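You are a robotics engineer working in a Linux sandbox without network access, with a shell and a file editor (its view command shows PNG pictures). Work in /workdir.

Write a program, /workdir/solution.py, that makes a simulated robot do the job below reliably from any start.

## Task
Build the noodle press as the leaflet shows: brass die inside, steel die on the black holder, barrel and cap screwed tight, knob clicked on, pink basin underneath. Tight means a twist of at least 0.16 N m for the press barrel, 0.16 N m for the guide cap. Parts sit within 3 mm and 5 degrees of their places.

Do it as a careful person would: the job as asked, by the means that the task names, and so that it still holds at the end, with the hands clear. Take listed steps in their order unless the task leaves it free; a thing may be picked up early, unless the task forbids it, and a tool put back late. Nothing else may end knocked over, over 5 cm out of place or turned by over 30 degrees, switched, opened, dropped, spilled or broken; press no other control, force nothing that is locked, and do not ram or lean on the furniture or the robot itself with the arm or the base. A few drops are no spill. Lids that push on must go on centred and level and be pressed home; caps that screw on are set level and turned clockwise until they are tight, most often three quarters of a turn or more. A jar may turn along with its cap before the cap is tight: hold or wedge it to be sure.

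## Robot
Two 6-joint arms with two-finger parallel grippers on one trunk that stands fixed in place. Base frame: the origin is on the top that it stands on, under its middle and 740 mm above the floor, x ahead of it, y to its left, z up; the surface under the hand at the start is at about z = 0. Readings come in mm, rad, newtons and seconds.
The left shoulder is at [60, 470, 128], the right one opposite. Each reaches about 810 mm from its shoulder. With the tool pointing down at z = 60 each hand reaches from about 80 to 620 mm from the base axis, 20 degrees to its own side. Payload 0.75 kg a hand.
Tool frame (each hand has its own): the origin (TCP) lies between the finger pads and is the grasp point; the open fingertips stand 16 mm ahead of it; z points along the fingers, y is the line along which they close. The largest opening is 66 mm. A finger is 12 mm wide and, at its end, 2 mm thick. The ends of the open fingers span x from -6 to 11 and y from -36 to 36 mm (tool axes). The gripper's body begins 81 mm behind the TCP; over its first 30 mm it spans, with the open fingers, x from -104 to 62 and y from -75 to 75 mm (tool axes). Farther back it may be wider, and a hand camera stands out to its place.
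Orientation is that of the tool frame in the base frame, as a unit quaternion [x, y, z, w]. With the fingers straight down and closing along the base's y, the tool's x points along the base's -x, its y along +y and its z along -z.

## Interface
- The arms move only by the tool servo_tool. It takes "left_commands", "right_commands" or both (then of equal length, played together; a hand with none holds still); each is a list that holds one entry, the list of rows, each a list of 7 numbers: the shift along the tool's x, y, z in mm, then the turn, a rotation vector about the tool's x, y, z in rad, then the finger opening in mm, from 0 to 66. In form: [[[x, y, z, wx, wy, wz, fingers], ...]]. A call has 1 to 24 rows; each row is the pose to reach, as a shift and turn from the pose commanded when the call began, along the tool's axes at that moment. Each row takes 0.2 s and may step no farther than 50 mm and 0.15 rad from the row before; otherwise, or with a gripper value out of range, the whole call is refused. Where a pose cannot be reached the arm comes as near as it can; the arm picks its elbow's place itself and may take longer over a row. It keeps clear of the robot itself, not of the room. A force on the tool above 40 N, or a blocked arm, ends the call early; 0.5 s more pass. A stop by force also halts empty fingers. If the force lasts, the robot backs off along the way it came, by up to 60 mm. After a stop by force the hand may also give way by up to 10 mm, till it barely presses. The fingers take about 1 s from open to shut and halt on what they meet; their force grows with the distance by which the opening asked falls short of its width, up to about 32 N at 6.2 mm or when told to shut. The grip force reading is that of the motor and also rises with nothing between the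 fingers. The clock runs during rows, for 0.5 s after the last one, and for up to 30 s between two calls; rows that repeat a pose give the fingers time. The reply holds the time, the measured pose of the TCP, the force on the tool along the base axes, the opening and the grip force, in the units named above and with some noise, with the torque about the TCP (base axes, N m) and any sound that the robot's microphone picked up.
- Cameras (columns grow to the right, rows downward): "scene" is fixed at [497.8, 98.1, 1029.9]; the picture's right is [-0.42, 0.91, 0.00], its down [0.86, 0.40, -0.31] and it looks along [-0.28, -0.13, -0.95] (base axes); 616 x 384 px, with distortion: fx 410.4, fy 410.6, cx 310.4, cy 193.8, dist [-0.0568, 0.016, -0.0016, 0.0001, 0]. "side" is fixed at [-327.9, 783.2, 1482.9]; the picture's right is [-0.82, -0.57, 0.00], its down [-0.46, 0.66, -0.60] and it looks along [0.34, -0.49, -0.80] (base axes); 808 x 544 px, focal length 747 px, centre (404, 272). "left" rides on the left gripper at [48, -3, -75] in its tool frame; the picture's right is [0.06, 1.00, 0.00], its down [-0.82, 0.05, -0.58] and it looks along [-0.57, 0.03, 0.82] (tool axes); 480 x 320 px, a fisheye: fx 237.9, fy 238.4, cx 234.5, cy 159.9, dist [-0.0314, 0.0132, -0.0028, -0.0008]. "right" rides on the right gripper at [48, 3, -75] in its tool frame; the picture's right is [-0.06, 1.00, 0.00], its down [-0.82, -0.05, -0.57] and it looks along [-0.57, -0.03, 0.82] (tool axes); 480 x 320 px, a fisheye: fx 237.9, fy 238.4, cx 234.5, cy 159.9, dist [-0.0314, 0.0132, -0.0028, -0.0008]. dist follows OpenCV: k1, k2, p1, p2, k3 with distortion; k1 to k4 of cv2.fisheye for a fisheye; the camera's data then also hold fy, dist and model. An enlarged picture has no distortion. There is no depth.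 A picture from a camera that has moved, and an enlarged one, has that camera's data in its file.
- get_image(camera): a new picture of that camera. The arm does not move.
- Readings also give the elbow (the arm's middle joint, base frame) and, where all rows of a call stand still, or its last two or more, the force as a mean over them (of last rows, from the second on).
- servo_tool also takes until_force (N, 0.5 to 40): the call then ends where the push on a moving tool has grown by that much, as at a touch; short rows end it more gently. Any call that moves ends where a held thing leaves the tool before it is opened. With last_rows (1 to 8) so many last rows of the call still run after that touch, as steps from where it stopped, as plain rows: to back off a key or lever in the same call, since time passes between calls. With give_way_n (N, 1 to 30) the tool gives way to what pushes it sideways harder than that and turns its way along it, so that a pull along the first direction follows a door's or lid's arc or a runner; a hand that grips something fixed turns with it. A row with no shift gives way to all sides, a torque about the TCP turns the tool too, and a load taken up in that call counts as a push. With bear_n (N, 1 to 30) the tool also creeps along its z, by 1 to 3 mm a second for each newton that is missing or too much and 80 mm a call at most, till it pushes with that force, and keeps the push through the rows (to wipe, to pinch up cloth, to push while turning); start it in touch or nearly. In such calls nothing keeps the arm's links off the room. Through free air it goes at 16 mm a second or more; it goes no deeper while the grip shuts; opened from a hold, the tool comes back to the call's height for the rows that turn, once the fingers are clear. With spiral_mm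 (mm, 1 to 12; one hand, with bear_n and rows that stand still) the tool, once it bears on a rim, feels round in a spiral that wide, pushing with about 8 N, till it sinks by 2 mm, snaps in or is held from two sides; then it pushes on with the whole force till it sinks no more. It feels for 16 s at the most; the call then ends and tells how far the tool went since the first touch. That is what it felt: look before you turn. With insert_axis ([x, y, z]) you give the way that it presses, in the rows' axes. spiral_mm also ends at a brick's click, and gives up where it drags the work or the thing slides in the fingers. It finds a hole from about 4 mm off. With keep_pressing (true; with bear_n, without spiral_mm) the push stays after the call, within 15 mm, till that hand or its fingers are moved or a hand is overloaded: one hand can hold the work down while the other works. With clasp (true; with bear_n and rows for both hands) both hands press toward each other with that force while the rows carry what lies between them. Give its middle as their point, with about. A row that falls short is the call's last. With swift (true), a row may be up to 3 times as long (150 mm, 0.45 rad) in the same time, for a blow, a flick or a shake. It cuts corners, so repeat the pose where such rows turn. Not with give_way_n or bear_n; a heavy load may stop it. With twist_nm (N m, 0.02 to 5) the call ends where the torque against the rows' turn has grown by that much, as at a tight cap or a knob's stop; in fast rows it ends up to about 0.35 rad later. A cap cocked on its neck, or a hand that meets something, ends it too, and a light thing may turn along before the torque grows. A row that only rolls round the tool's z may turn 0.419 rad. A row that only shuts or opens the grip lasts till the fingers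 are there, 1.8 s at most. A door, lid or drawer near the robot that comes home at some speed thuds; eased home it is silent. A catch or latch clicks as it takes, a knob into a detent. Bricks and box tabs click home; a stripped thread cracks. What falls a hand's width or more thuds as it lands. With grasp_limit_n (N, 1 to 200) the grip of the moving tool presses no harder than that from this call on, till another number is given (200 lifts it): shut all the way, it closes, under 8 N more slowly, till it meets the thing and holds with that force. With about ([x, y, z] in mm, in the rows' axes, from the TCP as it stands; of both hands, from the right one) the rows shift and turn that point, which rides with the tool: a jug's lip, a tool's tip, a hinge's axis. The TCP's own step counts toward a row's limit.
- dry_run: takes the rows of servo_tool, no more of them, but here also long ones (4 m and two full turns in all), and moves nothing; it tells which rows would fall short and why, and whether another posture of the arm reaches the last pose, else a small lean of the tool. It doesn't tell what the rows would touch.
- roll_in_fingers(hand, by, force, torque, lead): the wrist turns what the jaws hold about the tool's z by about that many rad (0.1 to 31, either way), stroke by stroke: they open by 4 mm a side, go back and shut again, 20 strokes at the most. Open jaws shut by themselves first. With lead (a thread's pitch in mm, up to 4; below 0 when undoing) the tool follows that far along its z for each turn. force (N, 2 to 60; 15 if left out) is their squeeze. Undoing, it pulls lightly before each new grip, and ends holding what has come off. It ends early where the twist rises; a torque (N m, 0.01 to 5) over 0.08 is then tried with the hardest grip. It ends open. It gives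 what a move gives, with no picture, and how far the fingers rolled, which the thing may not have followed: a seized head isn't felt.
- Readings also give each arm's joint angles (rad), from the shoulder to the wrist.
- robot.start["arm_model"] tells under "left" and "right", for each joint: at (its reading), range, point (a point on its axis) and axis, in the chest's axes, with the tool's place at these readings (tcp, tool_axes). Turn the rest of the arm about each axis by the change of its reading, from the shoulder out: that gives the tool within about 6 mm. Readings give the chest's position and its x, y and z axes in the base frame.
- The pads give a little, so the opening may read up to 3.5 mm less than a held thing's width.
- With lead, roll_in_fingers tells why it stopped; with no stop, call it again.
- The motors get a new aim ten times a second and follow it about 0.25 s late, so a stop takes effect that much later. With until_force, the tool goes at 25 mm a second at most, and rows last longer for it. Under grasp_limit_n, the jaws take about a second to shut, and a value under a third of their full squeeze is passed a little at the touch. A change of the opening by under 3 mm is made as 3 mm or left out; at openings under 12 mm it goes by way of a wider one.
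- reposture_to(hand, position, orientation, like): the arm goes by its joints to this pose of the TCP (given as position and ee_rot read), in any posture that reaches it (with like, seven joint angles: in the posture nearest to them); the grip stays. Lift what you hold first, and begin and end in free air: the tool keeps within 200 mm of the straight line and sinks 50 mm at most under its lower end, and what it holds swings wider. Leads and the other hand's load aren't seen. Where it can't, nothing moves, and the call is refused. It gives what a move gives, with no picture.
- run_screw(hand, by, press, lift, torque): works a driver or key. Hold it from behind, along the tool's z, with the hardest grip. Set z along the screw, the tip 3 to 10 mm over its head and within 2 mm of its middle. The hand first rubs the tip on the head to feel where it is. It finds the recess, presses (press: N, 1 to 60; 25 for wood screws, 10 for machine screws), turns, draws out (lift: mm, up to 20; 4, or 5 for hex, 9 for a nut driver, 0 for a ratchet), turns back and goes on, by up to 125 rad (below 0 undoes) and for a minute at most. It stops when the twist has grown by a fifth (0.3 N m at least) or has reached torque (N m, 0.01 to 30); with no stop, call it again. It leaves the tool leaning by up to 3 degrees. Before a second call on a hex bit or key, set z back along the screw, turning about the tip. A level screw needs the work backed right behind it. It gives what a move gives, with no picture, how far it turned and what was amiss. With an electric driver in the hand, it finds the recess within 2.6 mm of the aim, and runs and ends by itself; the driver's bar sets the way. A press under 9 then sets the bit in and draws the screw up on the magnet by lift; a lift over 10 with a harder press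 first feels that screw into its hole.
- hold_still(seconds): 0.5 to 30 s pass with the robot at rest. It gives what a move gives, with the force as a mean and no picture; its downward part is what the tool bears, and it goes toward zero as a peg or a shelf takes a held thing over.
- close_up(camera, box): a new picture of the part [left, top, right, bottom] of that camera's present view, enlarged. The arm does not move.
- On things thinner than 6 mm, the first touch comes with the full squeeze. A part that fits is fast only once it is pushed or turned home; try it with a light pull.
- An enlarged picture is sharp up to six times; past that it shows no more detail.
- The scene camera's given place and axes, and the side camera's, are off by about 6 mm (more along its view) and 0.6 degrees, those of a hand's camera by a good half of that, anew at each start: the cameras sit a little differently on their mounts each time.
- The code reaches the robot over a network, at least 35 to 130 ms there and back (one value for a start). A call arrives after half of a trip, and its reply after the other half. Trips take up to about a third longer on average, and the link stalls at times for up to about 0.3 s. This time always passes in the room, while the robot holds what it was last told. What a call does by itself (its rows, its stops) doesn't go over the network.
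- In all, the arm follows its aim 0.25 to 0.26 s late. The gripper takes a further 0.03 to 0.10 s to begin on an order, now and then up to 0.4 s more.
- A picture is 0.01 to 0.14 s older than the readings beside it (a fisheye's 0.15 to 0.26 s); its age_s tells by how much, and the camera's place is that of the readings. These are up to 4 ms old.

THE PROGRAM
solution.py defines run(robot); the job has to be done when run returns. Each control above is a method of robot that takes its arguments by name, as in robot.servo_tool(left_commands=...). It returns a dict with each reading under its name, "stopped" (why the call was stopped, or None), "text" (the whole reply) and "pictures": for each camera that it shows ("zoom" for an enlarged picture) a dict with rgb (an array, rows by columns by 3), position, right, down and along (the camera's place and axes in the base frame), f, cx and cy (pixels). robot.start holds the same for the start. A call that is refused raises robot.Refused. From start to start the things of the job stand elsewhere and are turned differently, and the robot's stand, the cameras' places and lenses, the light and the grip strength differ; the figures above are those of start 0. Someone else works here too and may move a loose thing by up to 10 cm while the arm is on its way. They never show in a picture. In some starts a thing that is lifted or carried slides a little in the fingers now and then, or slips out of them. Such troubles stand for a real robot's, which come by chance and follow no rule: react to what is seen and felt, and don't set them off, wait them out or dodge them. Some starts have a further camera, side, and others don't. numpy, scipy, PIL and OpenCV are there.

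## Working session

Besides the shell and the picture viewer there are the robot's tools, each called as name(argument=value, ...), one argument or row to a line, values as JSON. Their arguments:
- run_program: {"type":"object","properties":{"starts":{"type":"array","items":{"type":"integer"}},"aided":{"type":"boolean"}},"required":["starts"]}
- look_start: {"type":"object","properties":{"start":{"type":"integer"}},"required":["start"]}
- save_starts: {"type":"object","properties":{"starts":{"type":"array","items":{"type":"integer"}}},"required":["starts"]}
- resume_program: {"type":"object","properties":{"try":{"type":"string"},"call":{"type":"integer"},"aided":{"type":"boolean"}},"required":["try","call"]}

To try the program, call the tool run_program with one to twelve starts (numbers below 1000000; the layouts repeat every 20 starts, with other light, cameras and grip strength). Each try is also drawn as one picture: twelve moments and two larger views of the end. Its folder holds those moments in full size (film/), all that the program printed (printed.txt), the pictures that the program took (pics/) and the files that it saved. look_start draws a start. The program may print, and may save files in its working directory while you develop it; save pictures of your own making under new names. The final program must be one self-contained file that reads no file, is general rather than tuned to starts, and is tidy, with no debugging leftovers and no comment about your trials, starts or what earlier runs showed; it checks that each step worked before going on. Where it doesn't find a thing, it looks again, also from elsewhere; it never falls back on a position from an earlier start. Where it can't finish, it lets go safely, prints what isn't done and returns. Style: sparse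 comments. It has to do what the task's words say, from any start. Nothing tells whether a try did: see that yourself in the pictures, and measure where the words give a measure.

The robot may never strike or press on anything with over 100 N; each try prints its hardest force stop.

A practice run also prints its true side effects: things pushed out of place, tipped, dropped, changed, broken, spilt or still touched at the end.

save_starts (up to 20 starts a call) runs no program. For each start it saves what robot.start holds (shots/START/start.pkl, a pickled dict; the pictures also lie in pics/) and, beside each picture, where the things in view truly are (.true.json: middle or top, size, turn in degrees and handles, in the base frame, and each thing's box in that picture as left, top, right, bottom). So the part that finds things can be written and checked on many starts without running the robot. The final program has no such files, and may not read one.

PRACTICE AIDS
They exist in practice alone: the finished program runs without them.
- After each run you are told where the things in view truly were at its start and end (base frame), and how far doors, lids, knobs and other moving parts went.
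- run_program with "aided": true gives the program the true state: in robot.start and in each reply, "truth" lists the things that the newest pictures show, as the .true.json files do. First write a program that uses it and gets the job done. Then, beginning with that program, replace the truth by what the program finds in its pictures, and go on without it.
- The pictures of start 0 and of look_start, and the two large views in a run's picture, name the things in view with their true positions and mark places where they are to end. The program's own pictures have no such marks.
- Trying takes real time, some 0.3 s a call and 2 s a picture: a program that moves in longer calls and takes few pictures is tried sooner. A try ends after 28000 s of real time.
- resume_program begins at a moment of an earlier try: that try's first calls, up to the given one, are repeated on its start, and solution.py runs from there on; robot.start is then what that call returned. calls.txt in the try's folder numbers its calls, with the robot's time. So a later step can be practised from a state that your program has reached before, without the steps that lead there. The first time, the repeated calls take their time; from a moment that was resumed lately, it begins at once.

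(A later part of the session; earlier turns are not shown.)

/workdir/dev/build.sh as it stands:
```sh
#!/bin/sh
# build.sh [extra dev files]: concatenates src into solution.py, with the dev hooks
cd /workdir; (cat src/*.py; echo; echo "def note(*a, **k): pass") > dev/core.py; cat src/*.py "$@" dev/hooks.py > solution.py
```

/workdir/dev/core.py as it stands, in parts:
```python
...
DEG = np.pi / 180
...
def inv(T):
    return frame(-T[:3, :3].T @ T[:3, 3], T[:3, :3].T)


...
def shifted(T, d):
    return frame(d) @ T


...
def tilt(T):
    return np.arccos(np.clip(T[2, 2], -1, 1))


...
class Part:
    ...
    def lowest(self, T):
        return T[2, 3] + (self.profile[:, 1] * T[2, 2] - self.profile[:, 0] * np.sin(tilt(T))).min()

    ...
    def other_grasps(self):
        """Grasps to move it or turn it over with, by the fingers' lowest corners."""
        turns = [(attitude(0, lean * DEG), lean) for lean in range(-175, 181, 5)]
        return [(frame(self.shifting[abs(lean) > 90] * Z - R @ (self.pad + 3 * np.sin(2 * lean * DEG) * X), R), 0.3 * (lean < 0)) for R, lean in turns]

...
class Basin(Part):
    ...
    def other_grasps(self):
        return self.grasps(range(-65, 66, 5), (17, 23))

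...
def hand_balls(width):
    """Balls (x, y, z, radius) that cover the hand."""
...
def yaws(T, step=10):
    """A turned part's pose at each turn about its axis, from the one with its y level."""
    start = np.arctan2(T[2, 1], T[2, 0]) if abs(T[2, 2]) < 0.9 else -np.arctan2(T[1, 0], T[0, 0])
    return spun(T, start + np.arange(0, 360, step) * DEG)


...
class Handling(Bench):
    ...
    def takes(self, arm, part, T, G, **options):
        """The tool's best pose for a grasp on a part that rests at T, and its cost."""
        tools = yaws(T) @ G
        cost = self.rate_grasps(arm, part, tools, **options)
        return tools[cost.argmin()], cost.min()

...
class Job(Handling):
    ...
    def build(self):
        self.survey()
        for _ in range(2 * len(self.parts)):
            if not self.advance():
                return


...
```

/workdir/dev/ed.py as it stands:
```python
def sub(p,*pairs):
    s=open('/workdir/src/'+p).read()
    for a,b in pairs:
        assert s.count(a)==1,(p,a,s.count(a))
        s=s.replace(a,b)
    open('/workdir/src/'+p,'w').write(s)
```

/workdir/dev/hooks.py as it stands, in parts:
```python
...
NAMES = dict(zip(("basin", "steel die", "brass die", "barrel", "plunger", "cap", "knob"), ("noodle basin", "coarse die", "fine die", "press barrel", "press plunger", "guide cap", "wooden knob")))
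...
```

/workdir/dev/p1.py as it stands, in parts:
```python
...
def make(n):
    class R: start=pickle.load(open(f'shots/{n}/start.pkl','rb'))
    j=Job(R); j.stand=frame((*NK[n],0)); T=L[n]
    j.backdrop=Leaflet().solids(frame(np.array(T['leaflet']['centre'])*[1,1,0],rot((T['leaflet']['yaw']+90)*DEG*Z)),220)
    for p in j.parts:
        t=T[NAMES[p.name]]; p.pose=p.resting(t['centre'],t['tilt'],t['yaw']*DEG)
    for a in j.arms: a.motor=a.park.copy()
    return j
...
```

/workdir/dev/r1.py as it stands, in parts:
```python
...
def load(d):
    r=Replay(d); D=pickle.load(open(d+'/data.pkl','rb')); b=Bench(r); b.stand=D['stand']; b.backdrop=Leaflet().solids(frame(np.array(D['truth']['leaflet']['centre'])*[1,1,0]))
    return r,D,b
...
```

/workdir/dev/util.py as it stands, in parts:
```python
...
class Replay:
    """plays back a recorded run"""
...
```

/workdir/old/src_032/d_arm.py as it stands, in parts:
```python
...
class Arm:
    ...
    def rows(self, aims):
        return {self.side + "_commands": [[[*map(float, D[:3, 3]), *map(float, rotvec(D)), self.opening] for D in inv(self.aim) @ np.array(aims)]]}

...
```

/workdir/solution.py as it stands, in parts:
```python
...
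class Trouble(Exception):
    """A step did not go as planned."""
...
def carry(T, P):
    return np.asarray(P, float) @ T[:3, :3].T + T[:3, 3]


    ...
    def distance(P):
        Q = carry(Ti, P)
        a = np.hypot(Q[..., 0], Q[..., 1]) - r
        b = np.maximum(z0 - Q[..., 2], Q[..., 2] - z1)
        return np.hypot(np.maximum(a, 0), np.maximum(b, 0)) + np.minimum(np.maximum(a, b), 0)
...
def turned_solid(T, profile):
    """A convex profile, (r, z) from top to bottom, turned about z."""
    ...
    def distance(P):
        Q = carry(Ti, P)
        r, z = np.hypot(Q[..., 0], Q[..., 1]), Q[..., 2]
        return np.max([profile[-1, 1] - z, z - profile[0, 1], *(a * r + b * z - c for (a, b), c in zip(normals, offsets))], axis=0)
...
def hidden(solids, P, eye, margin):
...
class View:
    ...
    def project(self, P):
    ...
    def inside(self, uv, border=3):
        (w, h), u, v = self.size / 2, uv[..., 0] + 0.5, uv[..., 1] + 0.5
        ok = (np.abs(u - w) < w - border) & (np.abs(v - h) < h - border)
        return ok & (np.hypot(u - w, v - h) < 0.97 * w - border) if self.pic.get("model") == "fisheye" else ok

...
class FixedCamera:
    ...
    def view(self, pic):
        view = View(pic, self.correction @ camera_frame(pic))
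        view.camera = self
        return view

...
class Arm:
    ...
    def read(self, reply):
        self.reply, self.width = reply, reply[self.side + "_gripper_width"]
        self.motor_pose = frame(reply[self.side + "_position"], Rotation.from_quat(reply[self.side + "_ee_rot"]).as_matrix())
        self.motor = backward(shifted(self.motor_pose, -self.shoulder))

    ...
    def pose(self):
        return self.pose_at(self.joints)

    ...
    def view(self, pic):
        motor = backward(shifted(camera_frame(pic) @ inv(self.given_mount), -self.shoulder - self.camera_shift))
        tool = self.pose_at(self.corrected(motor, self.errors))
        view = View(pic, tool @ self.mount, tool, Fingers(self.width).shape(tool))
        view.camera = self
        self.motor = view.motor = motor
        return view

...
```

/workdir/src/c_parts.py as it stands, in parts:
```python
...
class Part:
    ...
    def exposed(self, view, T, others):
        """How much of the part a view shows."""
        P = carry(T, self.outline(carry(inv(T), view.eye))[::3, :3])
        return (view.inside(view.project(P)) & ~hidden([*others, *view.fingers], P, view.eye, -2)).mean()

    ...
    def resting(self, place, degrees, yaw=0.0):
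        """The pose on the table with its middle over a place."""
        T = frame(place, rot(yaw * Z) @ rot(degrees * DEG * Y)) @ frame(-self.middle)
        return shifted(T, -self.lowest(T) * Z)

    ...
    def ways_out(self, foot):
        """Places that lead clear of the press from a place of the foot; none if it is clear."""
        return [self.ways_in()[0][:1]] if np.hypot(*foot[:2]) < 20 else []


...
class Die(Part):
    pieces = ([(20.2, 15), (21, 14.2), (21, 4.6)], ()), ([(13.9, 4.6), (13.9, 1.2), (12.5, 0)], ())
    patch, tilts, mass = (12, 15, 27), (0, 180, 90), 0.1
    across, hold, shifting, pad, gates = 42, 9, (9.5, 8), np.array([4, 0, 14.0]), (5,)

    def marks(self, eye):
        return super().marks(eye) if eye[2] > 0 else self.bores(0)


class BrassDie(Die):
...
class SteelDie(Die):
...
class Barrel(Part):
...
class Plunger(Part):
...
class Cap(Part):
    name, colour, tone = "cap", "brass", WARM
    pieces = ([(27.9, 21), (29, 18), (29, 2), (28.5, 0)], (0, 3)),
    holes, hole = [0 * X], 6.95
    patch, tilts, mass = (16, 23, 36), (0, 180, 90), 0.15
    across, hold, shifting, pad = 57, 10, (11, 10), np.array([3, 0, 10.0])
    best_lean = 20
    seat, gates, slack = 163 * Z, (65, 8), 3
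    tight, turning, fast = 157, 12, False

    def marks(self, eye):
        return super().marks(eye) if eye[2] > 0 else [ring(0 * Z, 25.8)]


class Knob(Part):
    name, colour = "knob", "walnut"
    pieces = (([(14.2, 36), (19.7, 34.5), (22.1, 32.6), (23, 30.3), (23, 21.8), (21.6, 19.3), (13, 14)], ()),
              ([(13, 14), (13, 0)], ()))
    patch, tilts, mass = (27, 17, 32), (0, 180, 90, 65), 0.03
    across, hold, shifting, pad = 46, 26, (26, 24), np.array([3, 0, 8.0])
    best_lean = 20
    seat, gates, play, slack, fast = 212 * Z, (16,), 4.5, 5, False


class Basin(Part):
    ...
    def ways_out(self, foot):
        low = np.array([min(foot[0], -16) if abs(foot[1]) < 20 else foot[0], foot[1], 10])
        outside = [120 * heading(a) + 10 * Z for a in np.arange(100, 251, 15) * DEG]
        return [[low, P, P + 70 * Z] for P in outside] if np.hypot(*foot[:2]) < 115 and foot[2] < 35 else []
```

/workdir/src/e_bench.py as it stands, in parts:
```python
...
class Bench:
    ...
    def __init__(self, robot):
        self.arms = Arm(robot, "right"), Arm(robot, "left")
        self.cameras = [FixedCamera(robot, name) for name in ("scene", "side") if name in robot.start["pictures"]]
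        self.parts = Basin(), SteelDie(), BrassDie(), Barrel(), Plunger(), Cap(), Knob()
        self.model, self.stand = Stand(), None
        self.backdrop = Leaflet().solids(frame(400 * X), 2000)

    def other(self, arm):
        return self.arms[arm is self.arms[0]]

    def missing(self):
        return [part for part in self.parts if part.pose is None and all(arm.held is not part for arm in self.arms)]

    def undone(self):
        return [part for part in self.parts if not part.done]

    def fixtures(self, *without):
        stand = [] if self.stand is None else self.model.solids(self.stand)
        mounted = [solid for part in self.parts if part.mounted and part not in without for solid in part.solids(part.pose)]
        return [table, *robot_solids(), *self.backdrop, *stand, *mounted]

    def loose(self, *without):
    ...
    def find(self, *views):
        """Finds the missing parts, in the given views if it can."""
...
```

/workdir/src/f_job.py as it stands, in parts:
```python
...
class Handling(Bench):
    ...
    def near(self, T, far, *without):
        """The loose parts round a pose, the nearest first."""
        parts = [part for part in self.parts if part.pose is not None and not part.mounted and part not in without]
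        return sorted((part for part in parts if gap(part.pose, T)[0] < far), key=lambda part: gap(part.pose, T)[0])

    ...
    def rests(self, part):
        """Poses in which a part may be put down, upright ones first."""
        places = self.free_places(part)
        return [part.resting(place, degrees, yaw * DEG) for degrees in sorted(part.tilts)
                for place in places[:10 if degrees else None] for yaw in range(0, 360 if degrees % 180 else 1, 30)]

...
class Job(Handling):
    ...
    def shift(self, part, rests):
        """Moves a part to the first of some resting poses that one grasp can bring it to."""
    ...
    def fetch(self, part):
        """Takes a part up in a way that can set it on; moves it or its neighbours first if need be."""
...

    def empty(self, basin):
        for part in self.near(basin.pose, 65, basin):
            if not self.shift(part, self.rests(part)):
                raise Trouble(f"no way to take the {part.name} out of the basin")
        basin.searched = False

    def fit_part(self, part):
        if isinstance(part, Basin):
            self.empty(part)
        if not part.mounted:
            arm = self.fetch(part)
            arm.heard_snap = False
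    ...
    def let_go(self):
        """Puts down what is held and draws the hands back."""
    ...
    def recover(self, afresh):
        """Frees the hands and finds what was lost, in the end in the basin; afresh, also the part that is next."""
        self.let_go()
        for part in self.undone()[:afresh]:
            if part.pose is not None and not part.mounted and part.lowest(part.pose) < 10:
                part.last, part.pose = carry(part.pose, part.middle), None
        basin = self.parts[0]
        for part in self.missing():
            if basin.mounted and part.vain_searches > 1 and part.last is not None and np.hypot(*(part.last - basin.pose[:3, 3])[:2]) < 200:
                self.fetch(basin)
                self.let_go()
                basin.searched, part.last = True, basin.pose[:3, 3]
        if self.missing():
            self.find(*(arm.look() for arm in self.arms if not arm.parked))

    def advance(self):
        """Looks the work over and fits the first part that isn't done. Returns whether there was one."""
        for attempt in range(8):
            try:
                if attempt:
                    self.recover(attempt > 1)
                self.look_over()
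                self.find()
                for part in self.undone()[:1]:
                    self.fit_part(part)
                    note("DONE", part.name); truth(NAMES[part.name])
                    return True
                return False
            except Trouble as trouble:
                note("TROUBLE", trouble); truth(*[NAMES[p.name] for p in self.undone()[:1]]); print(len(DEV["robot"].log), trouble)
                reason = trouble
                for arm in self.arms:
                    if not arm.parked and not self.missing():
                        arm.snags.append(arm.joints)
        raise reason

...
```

```bash
cd /workdir && cp -r src src_pre_basin && cat > /tmp/e1.py <<'E'
import sys; sys.path.insert(0,'dev')
from ed import sub
sub('c_parts.py',
("""        return (view.inside(view.project(P)) & ~hidden([*others, *view.fingers], P, view.eye, -2)).mean()""",
"""        return (view.inside(view.project(P)) & ~hidden(others, P, view.eye, -2) & ~hidden(view.fingers, P, view.eye, 0.8)).mean()"""),
("42, 9, (9.5, 8),","42, 9, (9.5, 7.5),"),
('''    searched = False

    def solids(self, T):
        """Its inside is out of bounds, unless a part is sought there."""
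        outer, inner = turned_solid(T, self.profile), turned_solid(T, [(69.5, 200), (69.5, 46.5), (63, 25.4), (51, 5)])
        return [(lambda P: np.maximum(outer(P), -inner(P))) if self.searched else outer]
''','''
    def shell(self, T):
        outer, inner = turned_solid(T, self.profile), turned_solid(T, [(69.5, 200), (69.5, 46.5), (63, 25.4), (51, 5)])
        return [lambda P: np.maximum(outer(P), -inner(P))]
'''))
sub('e_bench.py',
("""        self.parts = Basin(), SteelDie(), BrassDie(), Barrel(), Plunger(), Cap(), Knob()
""","""        self.basin = Basin()
        self.parts = self.basin, SteelDie(), BrassDie(), Barrel(), Plunger(), Cap(), Knob()
"""),
('''    def fixtures(self, *without):
''','''    def strays(self):
        """The parts that lie in the basin."""
        bowl = [] if self.basin.pose is None else self.basin.solids(self.basin.pose)
        return [part for part in self.parts[1:] if part.pose is not None and distance(bowl, carry(part.pose, part.anchor)) < 0]

    def shape(self, part):
        """A part's solids. The basin counts as full till something has been sought in vain."""
        hollow = part is self.basin and any(other.vain_searches for other in self.parts)
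        return part.shell(part.pose) if hollow else part.solids(part.pose)

    def fixtures(self, *without):
'''),
("if part.mounted and part not in without for solid in part.solids(part.pose)]","if part.mounted and part not in without for solid in self.shape(part)]"),
("""                for solid in part.solids(part.pose)]

    def solids""","""                for solid in self.shape(part)]

    def solids"""))
sub('f_job.py',
('''    def empty(self, basin):
        for part in self.near(basin.pose, 65, basin):
            if not self.shift(part, self.rests(part)):
                raise Trouble(f"no way to take the {part.name} out of the basin")
        basin.searched = False

    def fit_part(self, part):
        if isinstance(part, Basin):
            self.empty(part)
''','''    def draw_basin(self, strays):
        """Takes the basin from under the press, with the parts that may lie in it."""
        basin = self.basin
        if strays and basin.pose is not None and basin.ways_out(basin.pose[:3, 3] - carry(self.stand, basin.seat)):
            for part in strays:
                part.pose, part.vain_searches = None, 2
            self.fetch(basin)
            self.let_go()
            for part in strays:
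                part.last = basin.pose[:3, 3]

    def empty_basin(self):
        self.draw_basin(self.strays())
        self.find()
        for part in self.strays():
            if not self.shift(part, self.rests(part)):
                raise Trouble(f"no way to take the {part.name} out of the basin")

    def fit_part(self, part):
'''),
('''        basin = self.parts[0]
        for part in self.missing():
            if basin.mounted and part.vain_searches > 1 and part.last is not None and np.hypot(*(part.last - basin.pose[:3, 3])[:2]) < 200:
                self.fetch(basin)
                self.let_go()
                basin.searched, part.last = True, basin.pose[:3, 3]
''','''        self.draw_basin([part for part in self.missing() if part.vain_searches > 1])
'''),
("""                self.find()
                for part in self.undone()[:1]:""","""                self.find()
                self.empty_basin()
                for part in self.undone()[:1]:"""),
("for attempt in range(8):","for attempt in range(10):"))
E
python /tmp/e1.py && sh dev/build.sh dev/x15.py && python -c "import ast;ast.parse(open('solution.py').read())" && cat dev/hooks.py dev/lg.sh
```

```text
import pickle, time
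np.set_printoptions(suppress=True, linewidth=200, precision=2)
NAMES = dict(zip(("basin", "steel die", "brass die", "barrel", "plunger", "cap", "knob"), ("noodle basin", "coarse die", "fine die", "press barrel", "press plunger", "guide cap", "wooden knob")))
DEV = {}
def dev_overlay(view, model, T, others=()):
    E = visible_edges(view, model, T, others); im = view.rgb.copy()
    if len(E):
        sc = view.scale(carry(T, model.middle)); P, uv, n, off, f = seek_edges(view, E, T, max(2, .8 * sc))
        for u, g, ok in zip(uv, off, f): cv2.circle(im, tuple(int(round(x * 8)) for x in u), 8, (0, 255, 0) if ((ok > 0) & (abs(g) < max(.9, .3 * sc))).any() else (0, 80, 255), -1, cv2.LINE_AA, 3)
    return im[::-1, ::-1] if view.tool is not None else im
def note(*a, show=None):
    n = len(DEV["robot"].log) - 1
    if "log" not in DEV: DEV["log"] = open("log.txt", "w"); DEV["k"] = 0
    txt = " ".join(f"{x:.2f}" if isinstance(x, (float, np.floating)) else str(x) for x in a)
    if show is not None:
        v, m, T, o = show
        DEV.setdefault("fits", []).append(dict(n=n, kind=a[0], name=getattr(m, "name", "stand"), pic={k: x for k, x in v.pic.items() if k != "rgb"}, T=v.T, tool=v.tool, width=getattr(v.camera, "width", 0), pose=T, args=a[1:], held=getattr(getattr(v.camera, "held", None), "name", None), fixed=[p.name for p in getattr(m, "fixed", [])]))
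        DEV["k"] += 1; cv2.imwrite(f"o{DEV['k']:04d}.jpg", dev_overlay(*show)[..., ::-1], [1, 80]); txt += f" #{DEV['k']}"
    print(n, txt, file=DEV["log"], flush=True)
def said(r): return " / ".join(l for l in r["text"].split("\n") if not l.startswith(("t:", "left_", "right_", "chest", "left joints", "right joints", "stops so far")))[:300]
def truth(*names):
    for t in DEV["robot"].get_image(camera="scene").get("truth", []):
        if any(n in t["name"] for n in names): note("TRUTH", {k: v for k, v in t.items() if k not in ("size", "box")})
class Recorder:
    def __init__(s, robot):
        s.robot, s.start, s.Refused = robot, robot.start, robot.Refused
        s.log = [("start", {}, s.strip(robot.start))]
    def strip(s, r): return {**r, "pictures": {k: {a: b for a, b in p.items() if a != "rgb"} for k, p in r.get("pictures", {}).items()}}
    def __getattr__(s, name):
        def call(**kw):
            try: r = getattr(s.robot, name)(**kw)
            except s.Refused as e:
                s.log.append((name, kw, str(e))); raise
            s.log.append((name, kw, s.strip(r)))
            if name == "servo_tool" and said(r).strip(" /"): note("  >>", r["stopped"], said(r))
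            return r
        return call
_run = run
def run(robot):
    r = DEV["robot"] = Recorder(robot); t = time.process_time()
    try: _run(r)
    except Exception as e:
        import traceback
        print("CRASH", repr(e)[:300], [f"{f.name}:{f.lineno}" for f in traceback.extract_tb(e.__traceback__)][-5:])
    finally:
        note("END cpu", time.process_time() - t)
        pickle.dump(r.log, open("calls.pkl", "wb")); pickle.dump(DEV.get("fits"), open("fits.pkl", "wb"))
#!/bin/sh
# lg.sh RUN from to : filtered log between call numbers
grep -v -E "recognise|see stand|fingers (left|right)|errors|None stops so far${4:+|$4}" /workdir/runs/$1/log.txt | awk -v a=${2:-0} -v b=${3:-99999} '$1>=a && $1<=b' | sed -e 's/the commanded pose is now the measured one//g; s/(the readings are from after the stop)//' | cut -c1-${W:-170}
```

run_program(
  starts=[328,330,333,339],
  aided=true,
)

```text
start 328: the program ran to its end; ended at 340 s after 310 calls; force stops 0; side effects: none; picture: runs/056_start328/film.png
truly, at the start (base frame, mm): noodle basin middle [174.0, 69.0, 24.0], turned 169.0 degrees; fine die middle [236.0, -198.0, 8.0], turned 80.0 degrees; coarse die middle [402.0, -275.0, 8.0], turned -23.0 degrees; press plunger middle [511.0, -259.0, 63.0], turned -11.0 degrees; press barrel middle [387.0, 205.0, 27.0], turned 139.0 degrees; guide cap middle [389.0, -184.0, 11.0], turned 20.0 degrees; wooden knob middle [620.0, -215.0, 18.0], turned 138.0 degrees; leaflet middle [625.0, 109.0, 133.0], turned -88.0 degrees
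truly, at the end (base frame, mm): noodle basin middle [194.0, 259.0, 24.0], turned -155.0 degrees; fine die middle [236.0, -198.0, 8.0], turned 80.0 degrees; coarse die middle [179.0, 240.0, 13.0], turned -35.0 degrees; press plunger middle [511.0, -259.0, 63.0], turned -11.0 degrees; press barrel middle [387.0, 205.0, 27.0], turned 139.0 degrees; guide cap middle [389.0, -184.0, 11.0], turned 20.0 degrees; wooden knob middle [620.0, -215.0, 18.0], turned 138.0 degrees
fell [-25. -13.  17.] 180
119 spilt steel die
230 not found: steel die
289 no way to take the steel die out of the basin
292 no way to take the steel die out of the basin
295 no way to take the steel die out of the basin
298 no way to take the steel die out of the basin
301 no way to take the steel die out of the basin
304 no way to take the steel die out of the basin
307 no way to take the steel die out of the basin
310 no way to take the steel die out of the basin
Stopped: no way to take the steel die out of the basin
Not done: basin, steel die, brass die, barrel, plunger, cap, knob

start 330: the program ran to its end; ended at 499 s after 390 calls; force stops 0; side effects: none; picture: runs/056_start330/film.png
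truly, at the start (base frame, mm): noodle basin middle [103.0, 213.0, 24.0], turned -13.0 degrees; fine die middle [254.0, -162.0, 8.0], turned -7.0 degrees; coarse die middle [362.0, -215.0, 8.0], turned -155.0 degrees; press plunger middle [329.0, -297.0, 63.0], turned 49.0 degrees; press barrel middle [302.0, 331.0, 27.0], turned -160.0 degrees; guide cap middle [173.0, -222.0, 11.0], turned 142.0 degrees; wooden knob middle [227.0, -350.0, 18.0], turned 125.0 degrees; leaflet middle [481.0, 60.0, 133.0], turned -90.0 degrees
truly, at the end (base frame, mm): noodle basin middle [144.0, 260.0, 24.0], turned -12.0 degrees; fine die middle [254.0, -162.0, 8.0], turned -7.0 degrees; coarse die middle [129.0, 251.0, 13.0], turned 67.0 degrees; press plunger middle [329.0, -297.0, 63.0], turned 49.0 degrees; press barrel middle [302.0, 331.0, 27.0], turned -160.0 degrees; guide cap middle [173.0, -222.0, 11.0], turned 142.0 degrees; wooden knob middle [227.0, -350.0, 18.0], turned 125.0 degrees
66 the basin is not where it should be
fell [ 12. -15.  17.] 180
144 spilt steel die
286 not found: steel die
337 no way to take the steel die out of the basin
344 no way to take the steel die out of the basin
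350 no way to take the steel die out of the basin
362 no way to take the steel die out of the basin
371 no way to take the steel die out of the basin
377 no way to take the steel die out of the basin
383 no way to take the steel die out of the basin
389 no way to take the steel die out of the basin
Stopped: no way to take the steel die out of the basin
Not done: basin, steel die, brass die, barrel, plunger, cap, knob

start 333: the program ran to its end; ended at 491 s after 393 calls; force stops 0; side effects: none; picture: runs/056_start333/film.png
truly, at the start (base frame, mm): noodle basin middle [207.0, 296.0, 24.0], turned 96.0 degrees; fine die middle [206.0, -297.0, 8.0], turned -12.0 degrees; coarse die middle [255.0, -146.0, 8.0], turned -9.0 degrees; press plunger middle [336.0, -145.0, 63.0], turned -116.0 degrees; press barrel middle [377.0, 286.0, 27.0], turned -173.0 degrees; guide cap middle [485.0, -289.0, 11.0], turned 138.0 degrees; wooden knob middle [310.0, -262.0, 18.0], turned 44.0 degrees; leaflet middle [568.0, 41.0, 133.0], turned -94.0 degrees
truly, at the end (base frame, mm): noodle basin middle [82.0, -179.0, 24.0], turned 147.0 degrees; fine die middle [206.0, -297.0, 8.0], turned -12.0 degrees; coarse die middle [107.0, -194.0, 13.0], turned 136.0 degrees; press plunger middle [336.0, -145.0, 63.0], turned -116.0 degrees; press barrel middle [377.0, 286.0, 27.0], turned -173.0 degrees; guide cap middle [485.0, -289.0, 11.0], turned 138.0 degrees; wooden knob middle [310.0, -262.0, 18.0], turned 44.0 degrees
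fell [ -6. -32.  17.] 0
134 spilt steel die
263 not found: steel die
331 no way to take the steel die out of the basin
338 no way to take the steel die out of the basin
350 no way to take the steel die out of the basin
365 no way to take the steel die out of the basin
374 no way to take the steel die out of the basin
380 no way to take the steel die out of the basin
386 no way to take the steel die out of the basin
392 no way to take the steel die out of the basin
Stopped: no way to take the steel die out of the basin
Not done: basin, steel die, brass die, barrel, plunger, cap, knob

start 339: the program ran to its end; ended at 433 s after 347 calls; force stops 0; side effects: none; picture: runs/056_start339/film.png
truly, at the start (base frame, mm): noodle basin middle [222.0, 179.0, 24.0], turned 13.0 degrees; fine die middle [415.0, -243.0, 8.0], turned -147.0 degrees; coarse die middle [290.0, -287.0, 8.0], turned 138.0 degrees; press plunger middle [511.0, -353.0, 63.0], turned 85.0 degrees; press barrel middle [465.0, 286.0, 27.0], turned -76.0 degrees; guide cap middle [304.0, -191.0, 11.0], turned 124.0 degrees; wooden knob middle [346.0, -391.0, 18.0], turned -2.0 degrees; leaflet middle [561.0, -5.0, 133.0], turned -89.0 degrees
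truly, at the end (base frame, mm): noodle basin middle [233.0, 242.0, 24.0], turned -8.0 degrees; fine die middle [415.0, -243.0, 8.0], turned -147.0 degrees; coarse die middle [208.0, 244.0, 13.0], turned -115.0 degrees; press plunger middle [511.0, -353.0, 63.0], turned 85.0 degrees; press barrel middle [436.0, 354.0, 28.0], turned 78.0 degrees; guide cap middle [304.0, -191.0, 11.0], turned 124.0 degrees; wooden knob middle [346.0, -391.0, 18.0], turned -2.0 degrees
fell [-34.  -5.  17.] 180
146 spilt steel die
268 not found: steel die
311 no way to take the steel die out of the basin
317 no way to take the steel die out of the basin
323 no way to take the steel die out of the basin
329 no way to take the steel die out of the basin
335 no way to take the steel die out of the basin
341 no way to take the steel die out of the basin
344 no way to take the steel die out of the basin
347 no way to take the steel die out of the basin
Stopped: no way to take the steel die out of the basin
Not done: basin, steel die, brass die, barrel, plunger, cap, knob
```

```bash
cd /workdir && cat dev/p10.py; cat dev/r2.py; W=150 sh dev/lg.sh 056_start333 300 331 | tail -20; grep -E "^(32[0-9]|33[01]) recognise" runs/056_start333/log.txt | sort -k6 -n -r | head -5
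```

```text
from p1 import *
j=make(19); b=j.parts[0]; b.pose=b.resting((240,240,0),0); b.searched=True
for p in j.parts[1:2]+j.parts[5:]:
  keep=p.pose
  for deg in p.tilts[:2]:
    row=[]
    for off in (0,10,18,25,30):
        if off+p.radius>52: continue
        p.pose=shifted(p.resting((240,240+off,0),deg),5.5*Z)
        hs=[(j.takes(a,p,p.pose,G)[1],round(180-tilt(p.pose@G)/DEG)) for G,_ in p.other_grasps() for a in j.arms[1:]]
        G=p.grasp(0,9); tools=yaws(p.resting((240,240+off,0),0))@G; tools=shifted(tools,5.5*Z); B=hand_balls(p.opening)
        d=(distance(b.solids(b.pose),B[:,:3]@np.swapaxes(tools[:,:3,:3],1,2)+tools[:,None,:3,3])-B[:,3])
        k=d.min(1).argmax()
        row.append((off,sum(np.isfinite(h[0]) for h in hs),d[k].min().round(1),B[d[k].argmin()].round()))
    print(p.name,deg,*row)
  p.pose=keep
# replay RUN up to a call number; returns the job
from util import *
import core
from r1 import NAMES
def replay(run, upto):
    R=Replay('/workdir/runs/'+run)
    class Stop(BaseException): pass
    class Rb:
        start=R.start; Refused=Replay.Refused; log=[]
        def __getattr__(s,name):
            def call(**kw):
                if R.n>=upto: raise Stop
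                return getattr(R,name)(**kw)
            return call
    def truth(*a): R.n+=1
    core.truth=truth; core.NAMES=NAMES; core.DEV={'robot':Rb}
    j=Job(Rb())
    try: j.build()
    except Stop: pass
    return j
301 measure basin 0.48 [ 2.85 -0.94  0.89] [ 0.7   1.   -0.01] #464
302 measure basin 0.46 [ 3.31  0.65 -3.21] [-2.67 -1.07  0.02] #465
303 measure basin 0.44 [ 4.99 -3.45  2.98] [ 0.15 -3.05 -0.33] #466
304 measure basin 0.34 [ 1.39 -0.1   3.74] [-1.52  0.04 -0.49] #467
305 measure basin 0.85 [ 1.51 -2.09  8.67] [-3.05  4.1  -0.03] #468
307 measure basin 0.86 [ 0.15 -0.32  0.52] [-0.22 -0.24  0.03] #469
329 changes steel die [1.]
329 changes steel die [1.]
329 TROUBLE no way to take the steel die out of the basin
330 TRUTH {'name': 'noodle basin', 'centre': [82.0, -179.0, 24.0], 'yaw': 147.0, 'tilt': 0, 'foot_top_z': [0.0, 47.0]}
329 recognise steel die 0 0.97 [ 107.16 -195.53   11.45] #499
329 recognise steel die 0 0.97 [ 107.16 -195.53   11.45] #498
326 recognise steel die 90 0.37 [ 323.09 -124.05   34.82] #496
329 recognise steel die 20 0.35 [ 107.29 -194.     13.38] #503
326 recognise steel die 0 0.35 [ 328.26 -132.21   21.33] #494
```

```bash
cd /workdir && cat > dev/p11.py <<'E'
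import sys
from r2 import *
import core
src=open('/workdir/dev/x15.py').read()
run,upto=sys.argv[1],int(sys.argv[2])
class RR:
    pass
_m=core.Job.mount
import r2
R=Replay('/workdir/runs/'+run)
class Stop(BaseException): pass
class Rb:
    start=R.start; Refused=Replay.Refused; log=[]
    def __getattr__(s,name):
        def call(**kw):
            if R.n>=upto: raise Stop
            return getattr(R,name)(**kw)
        return call
def truth(*a): R.n+=1
rb=Rb()
core.truth=truth; core.NAMES=NAMES; core.DEV={'robot':rb}
exec(src,core.__dict__)
j=core.Job(rb)
try: j.build()
except Stop: pass
b=j.basin
print('basin',b.pose[:3,3].round(1),tilt(b.pose)/DEG)
for p in j.strays():
    print(p.name,carry(p.pose,p.middle).round(1),tilt(p.pose)/DEG,p.lowest(p.pose),p.vain_searches)
    B=hand_balls(p.opening)
    for G,_ in p.other_grasps():
        tools=yaws(p.pose)@G
        if (tools[:,2,2]<-0.9).all():
            d=(distance(j.shape(b),B[:,:3]@np.swapaxes(tools[:,:3,:3],1,2)+tools[:,None,:3,3])-B[:,3]); k=d.min(1).argmax()
            print(round(180-tilt(G)/DEG),d[k].min().round(1),B[d[k].argmin()].round(),carry(tools[k],B[d[k].argmin(),:3]).round(1),[j.takes(a,p,p.pose,G)[1].round(2) for a in j.arms])
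E
cd dev && (python p11.py 056_start333 329 & python p11.py 056_start339 310; wait) 2>&1 | tail -40
```

```text
fell [-34.  -5.  17.] 180
0 spilt steel die
0 not found: steel die
0 no way to take the steel die out of the basin
Traceback (most recent call last):
  File "/workdir/dev/p11.py", line 27, in <module>
    print('basin',b.pose[:3,3].round(1),tilt(b.pose)/DEG)
                  ~~~~~~^^^^^^
TypeError: 'NoneType' object is not subscriptable
fell [ -6. -32.  17.] 0
0 spilt steel die
0 not found: steel die
0 no way to take the steel die out of the basin
Traceback (most recent call last):
  File "/workdir/dev/p11.py", line 27, in <module>
    print('basin',b.pose[:3,3].round(1),tilt(b.pose)/DEG)
                  ~~~~~~^^^^^^
TypeError: 'NoneType' object is not subscriptable
```

```bash
cd /workdir/dev && sed -i 's/^def truth(\*a): R.n+=1/def truth(*a):\n    if R.n>=upto-2: raise Stop\n    R.n+=1/' p11.py && (python p11.py 056_start333 330 > /tmp/a.txt 2>&1 & python p11.py 056_start339 310 > /tmp/b.txt 2>&1; wait); cat /tmp/a.txt /tmp/b.txt | tail -50
```

```text
fell [ -6. -32.  17.] 0
0 spilt steel die
0 not found: steel die
basin [  79.4 -181.9   -0.2] 0.3924151674356562
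steel die [ 107.2 -195.5   11.6] 0.34135432373935265 4.0 2
25 2.2 [ 10. -35.  16.   1.] [ 131.6 -169.2   15.3] [np.float64(inf), np.float64(inf)]
20 2.0 [ 10. -35.  16.   1.] [ 131.4 -169.1   14.5] [np.float64(inf), np.float64(inf)]
15 1.8 [ 10. -35.  16.   1.] [ 131.  -168.9   13.7] [np.float64(inf), np.float64(inf)]
10 1.7 [ 10. -35.  16.   1.] [ 130.6 -168.7   13. ] [np.float64(inf), np.float64(inf)]
5 1.1 [ 17.  52. -22.   4.] [  90.3 -245.8   50.3] [np.float64(inf), np.float64(inf)]
0 -0.7 [ 17.  52. -22.   4.] [  92.6 -247.1   49.3] [np.float64(inf), np.float64(inf)]
5 -0.6 [-11.  46. -10.   3.] [ 141.5 -161.9   39.1] [np.float64(inf), np.float64(inf)]
10 0.9 [-11.  46. -10.   3.] [ 140.  -161.1   40.2] [np.float64(inf), np.float64(inf)]
15 2.0 [-1. 35. 16.  1.] [ 130.7 -168.7   13.6] [np.float64(inf), np.float64(inf)]
20 2.1 [-1. 35. 16.  1.] [ 131.  -168.9   14.3] [np.float64(inf), np.float64(inf)]
25 2.4 [-1. 35. 16.  1.] [ 131.3 -169.1   15.1] [np.float64(inf), np.float64(inf)]
fell [-34.  -5.  17.] 180
0 spilt steel die
0 not found: steel die
basin [241.2 239.9   0. ] 0.6139187810128812
steel die [212.8 241.2  11.9] 178.88926826330874 4.0 2
175 -1.3 [-15.  52. -22.   4.] [189.1 192.1  48.9] [np.float64(inf), np.float64(inf)]
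170 0.4 [-15.  52. -22.   4.] [200.7 188.7  50.1] [np.float64(inf), np.float64(inf)]
165 2.2 [10. 35. 16.  1.] [216.8 206.4   8.3] [np.float64(inf), np.float64(inf)]
160 2.1 [10. 35. 16.  1.] [216.1 206.3   8.1] [np.float64(inf), np.float64(inf)]
160 2.2 [ -1. -35.  16.   1.] [215.7 206.3   8.3] [np.float64(inf), np.float64(inf)]
165 2.3 [ -1. -35.  16.   1.] [216.4 206.3   8.4] [np.float64(inf), np.float64(inf)]
170 2.5 [ 17.  52. -22.   4.] [204.6 292.2  50.7] [np.float64(inf), np.float64(inf)]
175 0.8 [ 17.  52. -22.   4.] [201.8 292.2  49.9] [np.float64(inf), np.float64(inf)]
180 -0.7 [ 17.  52. -22.   4.] [199.1 292.1  48.9] [np.float64(inf), np.float64(inf)]
```

```bash
cd /workdir && cat > /tmp/e1.py <<'E'
import sys; sys.path.insert(0,'dev')
from ed import sub
sub('c_parts.py',("(63, 25.4), (51, 5)])","(63, 25.4), (51, 5.4)])"),("42, 9, (9.5, 7.5),","42, 9, (9.5, 7),"))
sub('f_job.py',
('''            for part in strays:
                part.last = basin.pose[:3, 3]
''','''            for part in (*strays, basin):
                part.last, part.pose = basin.pose[:3, 3], None
'''),
('''        for part in self.strays():
            if not''','''        for part in self.strays():
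            part.opening = min(66, part.across + 12)
            if not'''))
E
python /tmp/e1.py && sh dev/build.sh dev/x15.py && cat > dev/p10.py <<'E'
from p1 import *
j=make(19); b=j.parts[0]; b.pose=b.resting((240,240,0),0)
for p in j.parts[1:2]+j.parts[5:]:
  keep=p.pose; p.vain_searches=1; p.opening=min(66,p.across+12)
  for deg in p.tilts:
    row=[]
    for off in (0,10,18,22,25,30,33):
        if off+p.radius>55: continue
        p.pose=shifted(p.resting((240,240+off,0),deg),5*Z)
        hs=[j.takes(a,p,p.pose,G)[1] for G,_ in p.other_grasps() for a in j.arms[1:]]
        row.append((off,int(np.isfinite(hs).sum())))
    print(p.name,deg,*row)
  p.pose=keep
E
cd dev && python p10.py
```

```text
Traceback (most recent call last):
  File "/workdir/dev/p10.py", line 1, in <module>
    from p1 import *
  File "/workdir/dev/p1.py", line 8, in <module>
    L=pickle.load(open('dev/layouts.pkl','rb'))
                  ~~~~^^^^^^^^^^^^^^^^^^^^^^^^
FileNotFoundError: [Errno 2] No such file or directory: 'dev/layouts.pkl'
```

```bash
cd /workdir && python dev/p10.py
```

```text
steel die 0 (0, 8) (10, 12) (18, 13) (22, 13) (25, 13) (30, 10) (33, 9)
steel die 180 (0, 7) (10, 9) (18, 9) (22, 9) (25, 9) (30, 6) (33, 4)
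steel die 90 (0, 23) (10, 16) (18, 20) (22, 16) (25, 16) (30, 16) (33, 0)
cap 0 (0, 1) (10, 1) (18, 1) (22, 0) (25, 0)
cap 180 (0, 1) (10, 1) (18, 1) (22, 0) (25, 0)
cap 90 (0, 22) (10, 20) (18, 19) (22, 16) (25, 16)
knob 0 (0, 16) (10, 16) (18, 17) (22, 17) (25, 17) (30, 17)
knob 180 (0, 0) (10, 0) (18, 0) (22, 0) (25, 0) (30, 0)
knob 90 (0, 22) (10, 16) (18, 14) (22, 7) (25, 0) (30, 0)
knob 65 (0, 22) (10, 18) (18, 13) (22, 12) (25, 8) (30, 0)
```

```bash
cd /workdir && cat > /tmp/e1.py <<'E'
import sys; sys.path.insert(0,'dev')
from ed import sub
sub('c_parts.py',("57, 10, (11, 10),","57, 10, (13.5, 7.5),"),("46, 26, (26, 24),","46, 26, (26, 22),"))
E
python /tmp/e1.py && sh dev/build.sh dev/x15.py && python dev/p10.py
```

```text
steel die 0 (0, 8) (10, 12) (18, 13) (22, 13) (25, 13) (30, 10) (33, 9)
steel die 180 (0, 7) (10, 9) (18, 9) (22, 9) (25, 9) (30, 6) (33, 4)
steel die 90 (0, 23) (10, 16) (18, 20) (22, 16) (25, 16) (30, 16) (33, 0)
cap 0 (0, 8) (10, 8) (18, 11) (22, 8) (25, 8)
cap 180 (0, 8) (10, 8) (18, 11) (22, 8) (25, 8)
cap 90 (0, 21) (10, 20) (18, 19) (22, 15) (25, 15)
knob 0 (0, 16) (10, 16) (18, 17) (22, 17) (25, 17) (30, 17)
knob 180 (0, 7) (10, 11) (18, 12) (22, 12) (25, 11) (30, 3)
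knob 90 (0, 22) (10, 15) (18, 14) (22, 6) (25, 0) (30, 0)
knob 65 (0, 22) (10, 18) (18, 13) (22, 12) (25, 8) (30, 0)
```

run_program(
  starts=[328,330,333,339],
  aided=true,
)

```text
start 328: the program ran to its end; ended at 1851 s after 1390 calls; force stops 0; side effects: none; picture: runs/057_start328/film.png
truly, at the start (base frame, mm): noodle basin middle [174.0, 69.0, 24.0], turned 169.0 degrees; fine die middle [236.0, -198.0, 8.0], turned 80.0 degrees; coarse die middle [402.0, -275.0, 8.0], turned -23.0 degrees; press plunger middle [511.0, -259.0, 63.0], turned -11.0 degrees; press barrel middle [387.0, 205.0, 27.0], turned 139.0 degrees; guide cap middle [389.0, -184.0, 11.0], turned 20.0 degrees; wooden knob middle [620.0, -215.0, 18.0], turned 138.0 degrees; leaflet middle [625.0, 109.0, 133.0], turned -88.0 degrees
truly, at the end (base frame, mm): noodle basin middle [367.0, 12.0, 28.0], turned -107.0 degrees; coarse die middle [401.0, -97.0, 21.0], turned 91.0 degrees; press plunger middle [367.0, 11.0, 166.0], turned 27.0 degrees; press barrel middle [367.0, 10.0, 128.0], turned 26.0 degrees; guide cap middle [367.0, 10.0, 168.0], turned 49.0 degrees; wooden knob middle [367.0, 11.0, 230.0], turned 63.0 degrees
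fell [-18. -15.  17.] 180
119 spilt steel die
229 not found: steel die
fell [-33. -25.  17.] 180
488 spilt brass die
552 not found: brass die
736 a move was refused: row 18 steps farther than a row can; nothing moved
fell [-365.  231.   11.] 180
1014 spilt cap
fell [-136.  -36.   18.] 180
1269 spilt knob
The press is built.

start 330: the program ran to its end; ended at 852 s after 695 calls; force stops 0; side effects: none; picture: runs/057_start330/film.png
truly, at the start (base frame, mm): noodle basin middle [103.0, 213.0, 24.0], turned -13.0 degrees; fine die middle [254.0, -162.0, 8.0], turned -7.0 degrees; coarse die middle [362.0, -215.0, 8.0], turned -155.0 degrees; press plunger middle [329.0, -297.0, 63.0], turned 49.0 degrees; press barrel middle [302.0, 331.0, 27.0], turned -160.0 degrees; guide cap middle [173.0, -222.0, 11.0], turned 142.0 degrees; wooden knob middle [227.0, -350.0, 18.0], turned 125.0 degrees; leaflet middle [481.0, 60.0, 133.0], turned -90.0 degrees
truly, at the end (base frame, mm): noodle basin middle [143.0, 259.0, 24.0], turned -154.0 degrees; fine die middle [125.0, 304.0, 25.0], turned -65.0 degrees; coarse die middle [253.0, -47.0, 21.0], turned -151.0 degrees; press plunger middle [329.0, -297.0, 63.0], turned 49.0 degrees; press barrel middle [302.0, 331.0, 27.0], turned -160.0 degrees; guide cap middle [173.0, -222.0, 11.0], turned 142.0 degrees; wooden knob middle [227.0, -350.0, 18.0], turned 125.0 degrees
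68 the basin is not where it should be
fell [ 4.  5. 17.] 0
151 spilt steel die
278 not found: steel die
fell [-16.  -4.  17.] 0
483 spilt brass die
545 not found: brass die
623 no way to take the brass die out of the basin
630 no way to take the brass die out of the basin
641 no way to take the brass die out of the basin
652 no way to take the brass die out of the basin
663 no way to take the brass die out of the basin
674 no way to take the brass die out of the basin
685 no way to take the brass die out of the basin
696 no way to take the brass die out of the basin
Stopped: no way to take the brass die out of the basin
Not done: basin, brass die, barrel, plunger, cap, knob

start 333: the program ran to its end; ended at 2098 s after 1489 calls; force stops 0; side effects: np cap on the floor; picture: runs/057_start333/film.png
truly, at the start (base frame, mm): noodle basin middle [207.0, 296.0, 24.0], turned 96.0 degrees; fine die middle [206.0, -297.0, 8.0], turned -12.0 degrees; coarse die middle [255.0, -146.0, 8.0], turned -9.0 degrees; press plunger middle [336.0, -145.0, 63.0], turned -116.0 degrees; press barrel middle [377.0, 286.0, 27.0], turned -173.0 degrees; guide cap middle [485.0, -289.0, 11.0], turned 138.0 degrees; wooden knob middle [310.0, -262.0, 18.0], turned 44.0 degrees; leaflet middle [568.0, 41.0, 133.0], turned -94.0 degrees
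truly, at the end (base frame, mm): noodle basin middle [131.0, -215.0, 24.0], turned -152.0 degrees; coarse die middle [353.0, -47.0, 21.0], turned 0.0 degrees; press plunger middle [317.0, 60.0, 166.0], turned -116.0 degrees; press barrel middle [317.0, 60.0, 128.0], turned 40.0 degrees; guide cap middle [566.0, -1496.0, -710.0], turned 12.0 degrees; wooden knob middle [310.0, -262.0, 18.0], turned 44.0 degrees
61 the basin is not where it should be
fell [ -7. -30.  17.] 0
137 spilt steel die
264 not found: steel die
fell [ -11. -126.   12.] 180
481 spilt brass die
551 the brass die slid in the fingers
fell [ -521. -1794.  -709.] 76
772 spilt cap
835 not found: cap
897 not found: cap
1008 not found: cap
1093 not found: cap
1178 not found: cap
1253 not found: cap
1328 not found: cap
1402 not found: cap
1489 not found: cap
Stopped: not found: cap
Not done: basin, cap, knob

start 339: the program ran to its end; ended at 2380 s after 1699 calls; force stops 0; side effects: none; picture: runs/057_start339/film.png
truly, at the start (base frame, mm): noodle basin middle [222.0, 179.0, 24.0], turned 13.0 degrees; fine die middle [415.0, -243.0, 8.0], turned -147.0 degrees; coarse die middle [290.0, -287.0, 8.0], turned 138.0 degrees; press plunger middle [511.0, -353.0, 63.0], turned 85.0 degrees; press barrel middle [465.0, 286.0, 27.0], turned -76.0 degrees; guide cap middle [304.0, -191.0, 11.0], turned 124.0 degrees; wooden knob middle [346.0, -391.0, 18.0], turned -2.0 degrees; leaflet middle [561.0, -5.0, 133.0], turned -89.0 degrees
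truly, at the end (base frame, mm): noodle basin middle [317.0, 9.0, 28.0], turned -20.0 degrees; coarse die middle [353.0, -98.0, 21.0], turned 58.0 degrees; press plunger middle [317.0, 10.0, 166.0], turned 146.0 degrees; press barrel middle [317.0, 10.0, 128.0], turned 39.0 degrees; guide cap middle [317.0, 10.0, 168.0], turned 52.0 degrees; wooden knob middle [317.0, 10.0, 230.0], turned -134.0 degrees
fell [11. 23. 17.] 180
143 spilt steel die
268 not found: steel die
393 not found: steel die
397 the basin is not where it should be
fell [-20. -17.  17.] 180
750 spilt brass die
808 not found: brass die
fell [-202. -350.   11.] 180
1207 spilt cap
fell [-64. -11.  69.] 6
1467 spilt knob
1555 not found: knob
1601 no way to bring the knob to its place
1641 the right arm has no clear way
The press is built.
```

```bash
cd /workdir && W=140 sh dev/lg.sh 057_start328 715 745; python - <<'E'
import pickle,numpy as np
from scipy.spatial.transform import Rotation as R
L=pickle.load(open('/workdir/runs/057_start328/calls.pkl','rb'))
for i,(n,kw,r) in enumerate(L):
    if isinstance(r,str):
        print(i,n,r); k=[k for k in kw if 'commands' in k][0]; rows=np.array(kw[k][0]); 
        d=np.linalg.norm(np.diff(rows[:,:3],axis=0),axis=1); a=(R.from_rotvec(rows[1:,3:6])*R.from_rotvec(rows[:-1,3:6]).inv()).magnitude()
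        b=np.linalg.norm(np.diff(rows[:,3:6],axis=0),axis=1)
        print(d.round(0),a.round(3),b.round(3),np.linalg.norm(rows[:,3:6],axis=1).round(2))
E
```

```text
719 PLAN brass die right 45.00 49
723 measure brass die 0.95 [-3.69  1.27 -2.51] [-0.77 -0.01  1.19] #782
726 measure brass die 0.95 [-0.1   0.34  0.49] [-0.13 -0.    0.08] #783
729 measure brass die 0.94 [-0.05  0.27  0.26] [-0.19 -0.    0.05] #784
730 gripped 40.60 29.00 [-0.46 -0.2   0.09]
733 measure brass die 0.92 [-0.07  0.1  -0.12] [-0.2  -0.   -0.07] #785
734 TROUBLE a move was refused: row 18 steps farther than a row can; nothing moved
735 TRUTH {'name': 'fine die', 'centre': [232.0, -236.0, 71.0], 'yaw': -179.0, 'tilt': 90, 'foot_top_z': [42.0, 101.0]}
737 measure brass die 0.92 [ 0.02 -0.01  0.02] [-0.01 -0.   -0.01] #786
734 servo_tool row 18 steps farther than a row can; nothing moved
[12. 16. 17. 18. 19. 20. 21. 22. 23. 24. 25. 26. 27. 27. 28. 29. 50. 29.
 29. 23. 12.] [0.082 0.102 0.102 0.102 0.102 0.102 0.102 0.102 0.102 0.102 0.102 0.102
 0.102 0.102 0.101 0.1   0.042 0.003 0.008 0.012 0.008] [0.082 0.102 0.102 0.102 0.102 0.102 0.102 0.102 0.102 0.102 0.102 0.102
 0.102 0.102 0.102 0.102 0.045 0.003 0.009 0.013 0.009] [0.05 0.13 0.24 0.34 0.44 0.54 0.64 0.74 0.84 0.94 1.04 1.14 1.24 1.34
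 1.43 1.53 1.62 1.6  1.6  1.6  1.59 1.59]
```

```bash
cd /workdir && W=140 sh dev/lg.sh 057_start339 268 400 "measure basin" | head -40; grep -E "^(2[89][0-9]|3[0-9][0-9]) recognise" runs/057_start339/log.txt | awk '$5>0.6 || $6>0.6 && $6<1.01' | head -20; echo; W=140 sh dev/lg.sh 057_start330 600 623 | tail; grep -E "^(6[012][0-9]) recognise brass" runs/057_start330/log.txt | sort -k6 -n -r | head -4
```

```text
290 changes steel die [0.79 0.54]
294 changes steel die [0.78 0.45]
294 changes steel die [0.57 0.56]
294 changes steel die [0.75 0.47]
294 changes steel die [0.54]
294 changes steel die [0.61 0.44]
294 changes steel die [0.71 0.42]
294 changes steel die [0.89 0.51]
298 changes steel die [0.91]
298 changes steel die [1.]
298 changes steel die [1.]
298 changes steel die [0.96]
298 changes steel die [1.]
298 changes steel die [1.]
305 changes steel die [0. 0.]
305 changes steel die [0. 0.]
305 changes steel die [0. 0.]
309 changes steel die [0.19 0.23]
309 changes steel die [0.24 0.28]
309 changes steel die [0.42 0.34]
309 changes steel die [0.01 0.  ]
313 changes steel die [0. 0.]
323 changes steel die [0. 0.]
326 changes steel die [0. 0.]
344 changes steel die [0.   0.16]
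344 changes steel die [0.   0.11]
352 changes steel die [0.   0.03]
360 changes steel die [0.]
391 TROUBLE not found: steel die
392 TRUTH {'name': 'coarse die', 'centre': [333.0, 29.0, 17.0], 'yaw': 2.0, 'tilt': 180, 'foot_top_z': [9.0, 24.0]}
392 PLAN basin right 19.65 31
395 TROUBLE the basin is not where it should be
396 TRUTH {'name': 'noodle basin', 'centre': [316.0, 10.0, 28.0], 'yaw': 25.0, 'tilt': 0, 'foot_top_z': [4.0, 51.0]}
280 recognise steel die 180 0.23 [249.14   9.65  11.54] #454
280 recognise steel die 90 0.21 [253.03  14.64  25.01] #455
280 recognise steel die 90 0.35 [271.61  12.5   25.04] #456
281 recognise steel die 180 0.30 [314.68  70.55  11.58] #458
281 recognise steel die 90 0.43 [317.48  56.01  25.05] #459
281 recognise steel die 90 0.32 [298.31  71.34  24.96] #460
282 recognise steel die 180 0.25 [ 507.82 -347.44   21.35] #462
282 recognise steel die 90 0.33 [ 498.54 -337.51   35.05] #463
282 recognise steel die 90 0.25 [ 496.73 -334.02   35.08] #464
283 recognise steel die 180 0.49 [627.45 435.61   7.53] #466
283 recognise steel die 90 0.52 [611.16 414.47  21.08] #467
283 recognise steel die 90 0.40 [625.16 437.34  20.91] #468
284 recognise steel die 180 0.53 [625.56 445.57   7.2 ] #470
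284 recognise steel die 90 0.54 [630.45 451.3   21.08] #471
284 recognise steel die 90 0.45 [627.88 453.88  21.12] #472
285 recognise steel die 180 0.16 [ 298.09 -316.83    7.5 ] #474
285 recognise steel die 90 0.23 [ 296.81 -321.84   21.01] #475
285 recognise steel die 90 0.21 [ 291.76 -306.74   20.97] #476
286 recognise steel die 180 0.16 [ 288.37 -244.52    7.47] #478
286 recognise steel die 90 0.23 [ 287.06 -226.8    20.93] #479

617 changes basin [1.   0.95]
617 changes basin [1.   0.95]
617 changes basin [0.95 0.9 ]
617 changes basin [0.95 0.82]
621 changes brass die [1. 1.]
621 TROUBLE no way to take the brass die out of the basin
622 TRUTH {'name': 'noodle basin', 'centre': [143.0, 259.0, 24.0], 'yaw': -154.0, 'tilt': 0, 'foot_top_z': [0.0, 47.0]}
621 recognise brass die 66 0.86 [119.25 305.85  22.26] #795
611 recognise brass die 180 0.41 [469.44 347.15   7.48] #761
611 recognise brass die 0 0.41 [463.68 347.35   7.47] #760
621 recognise brass die 43 0.40 [118.44 305.53  20.38] #794
```

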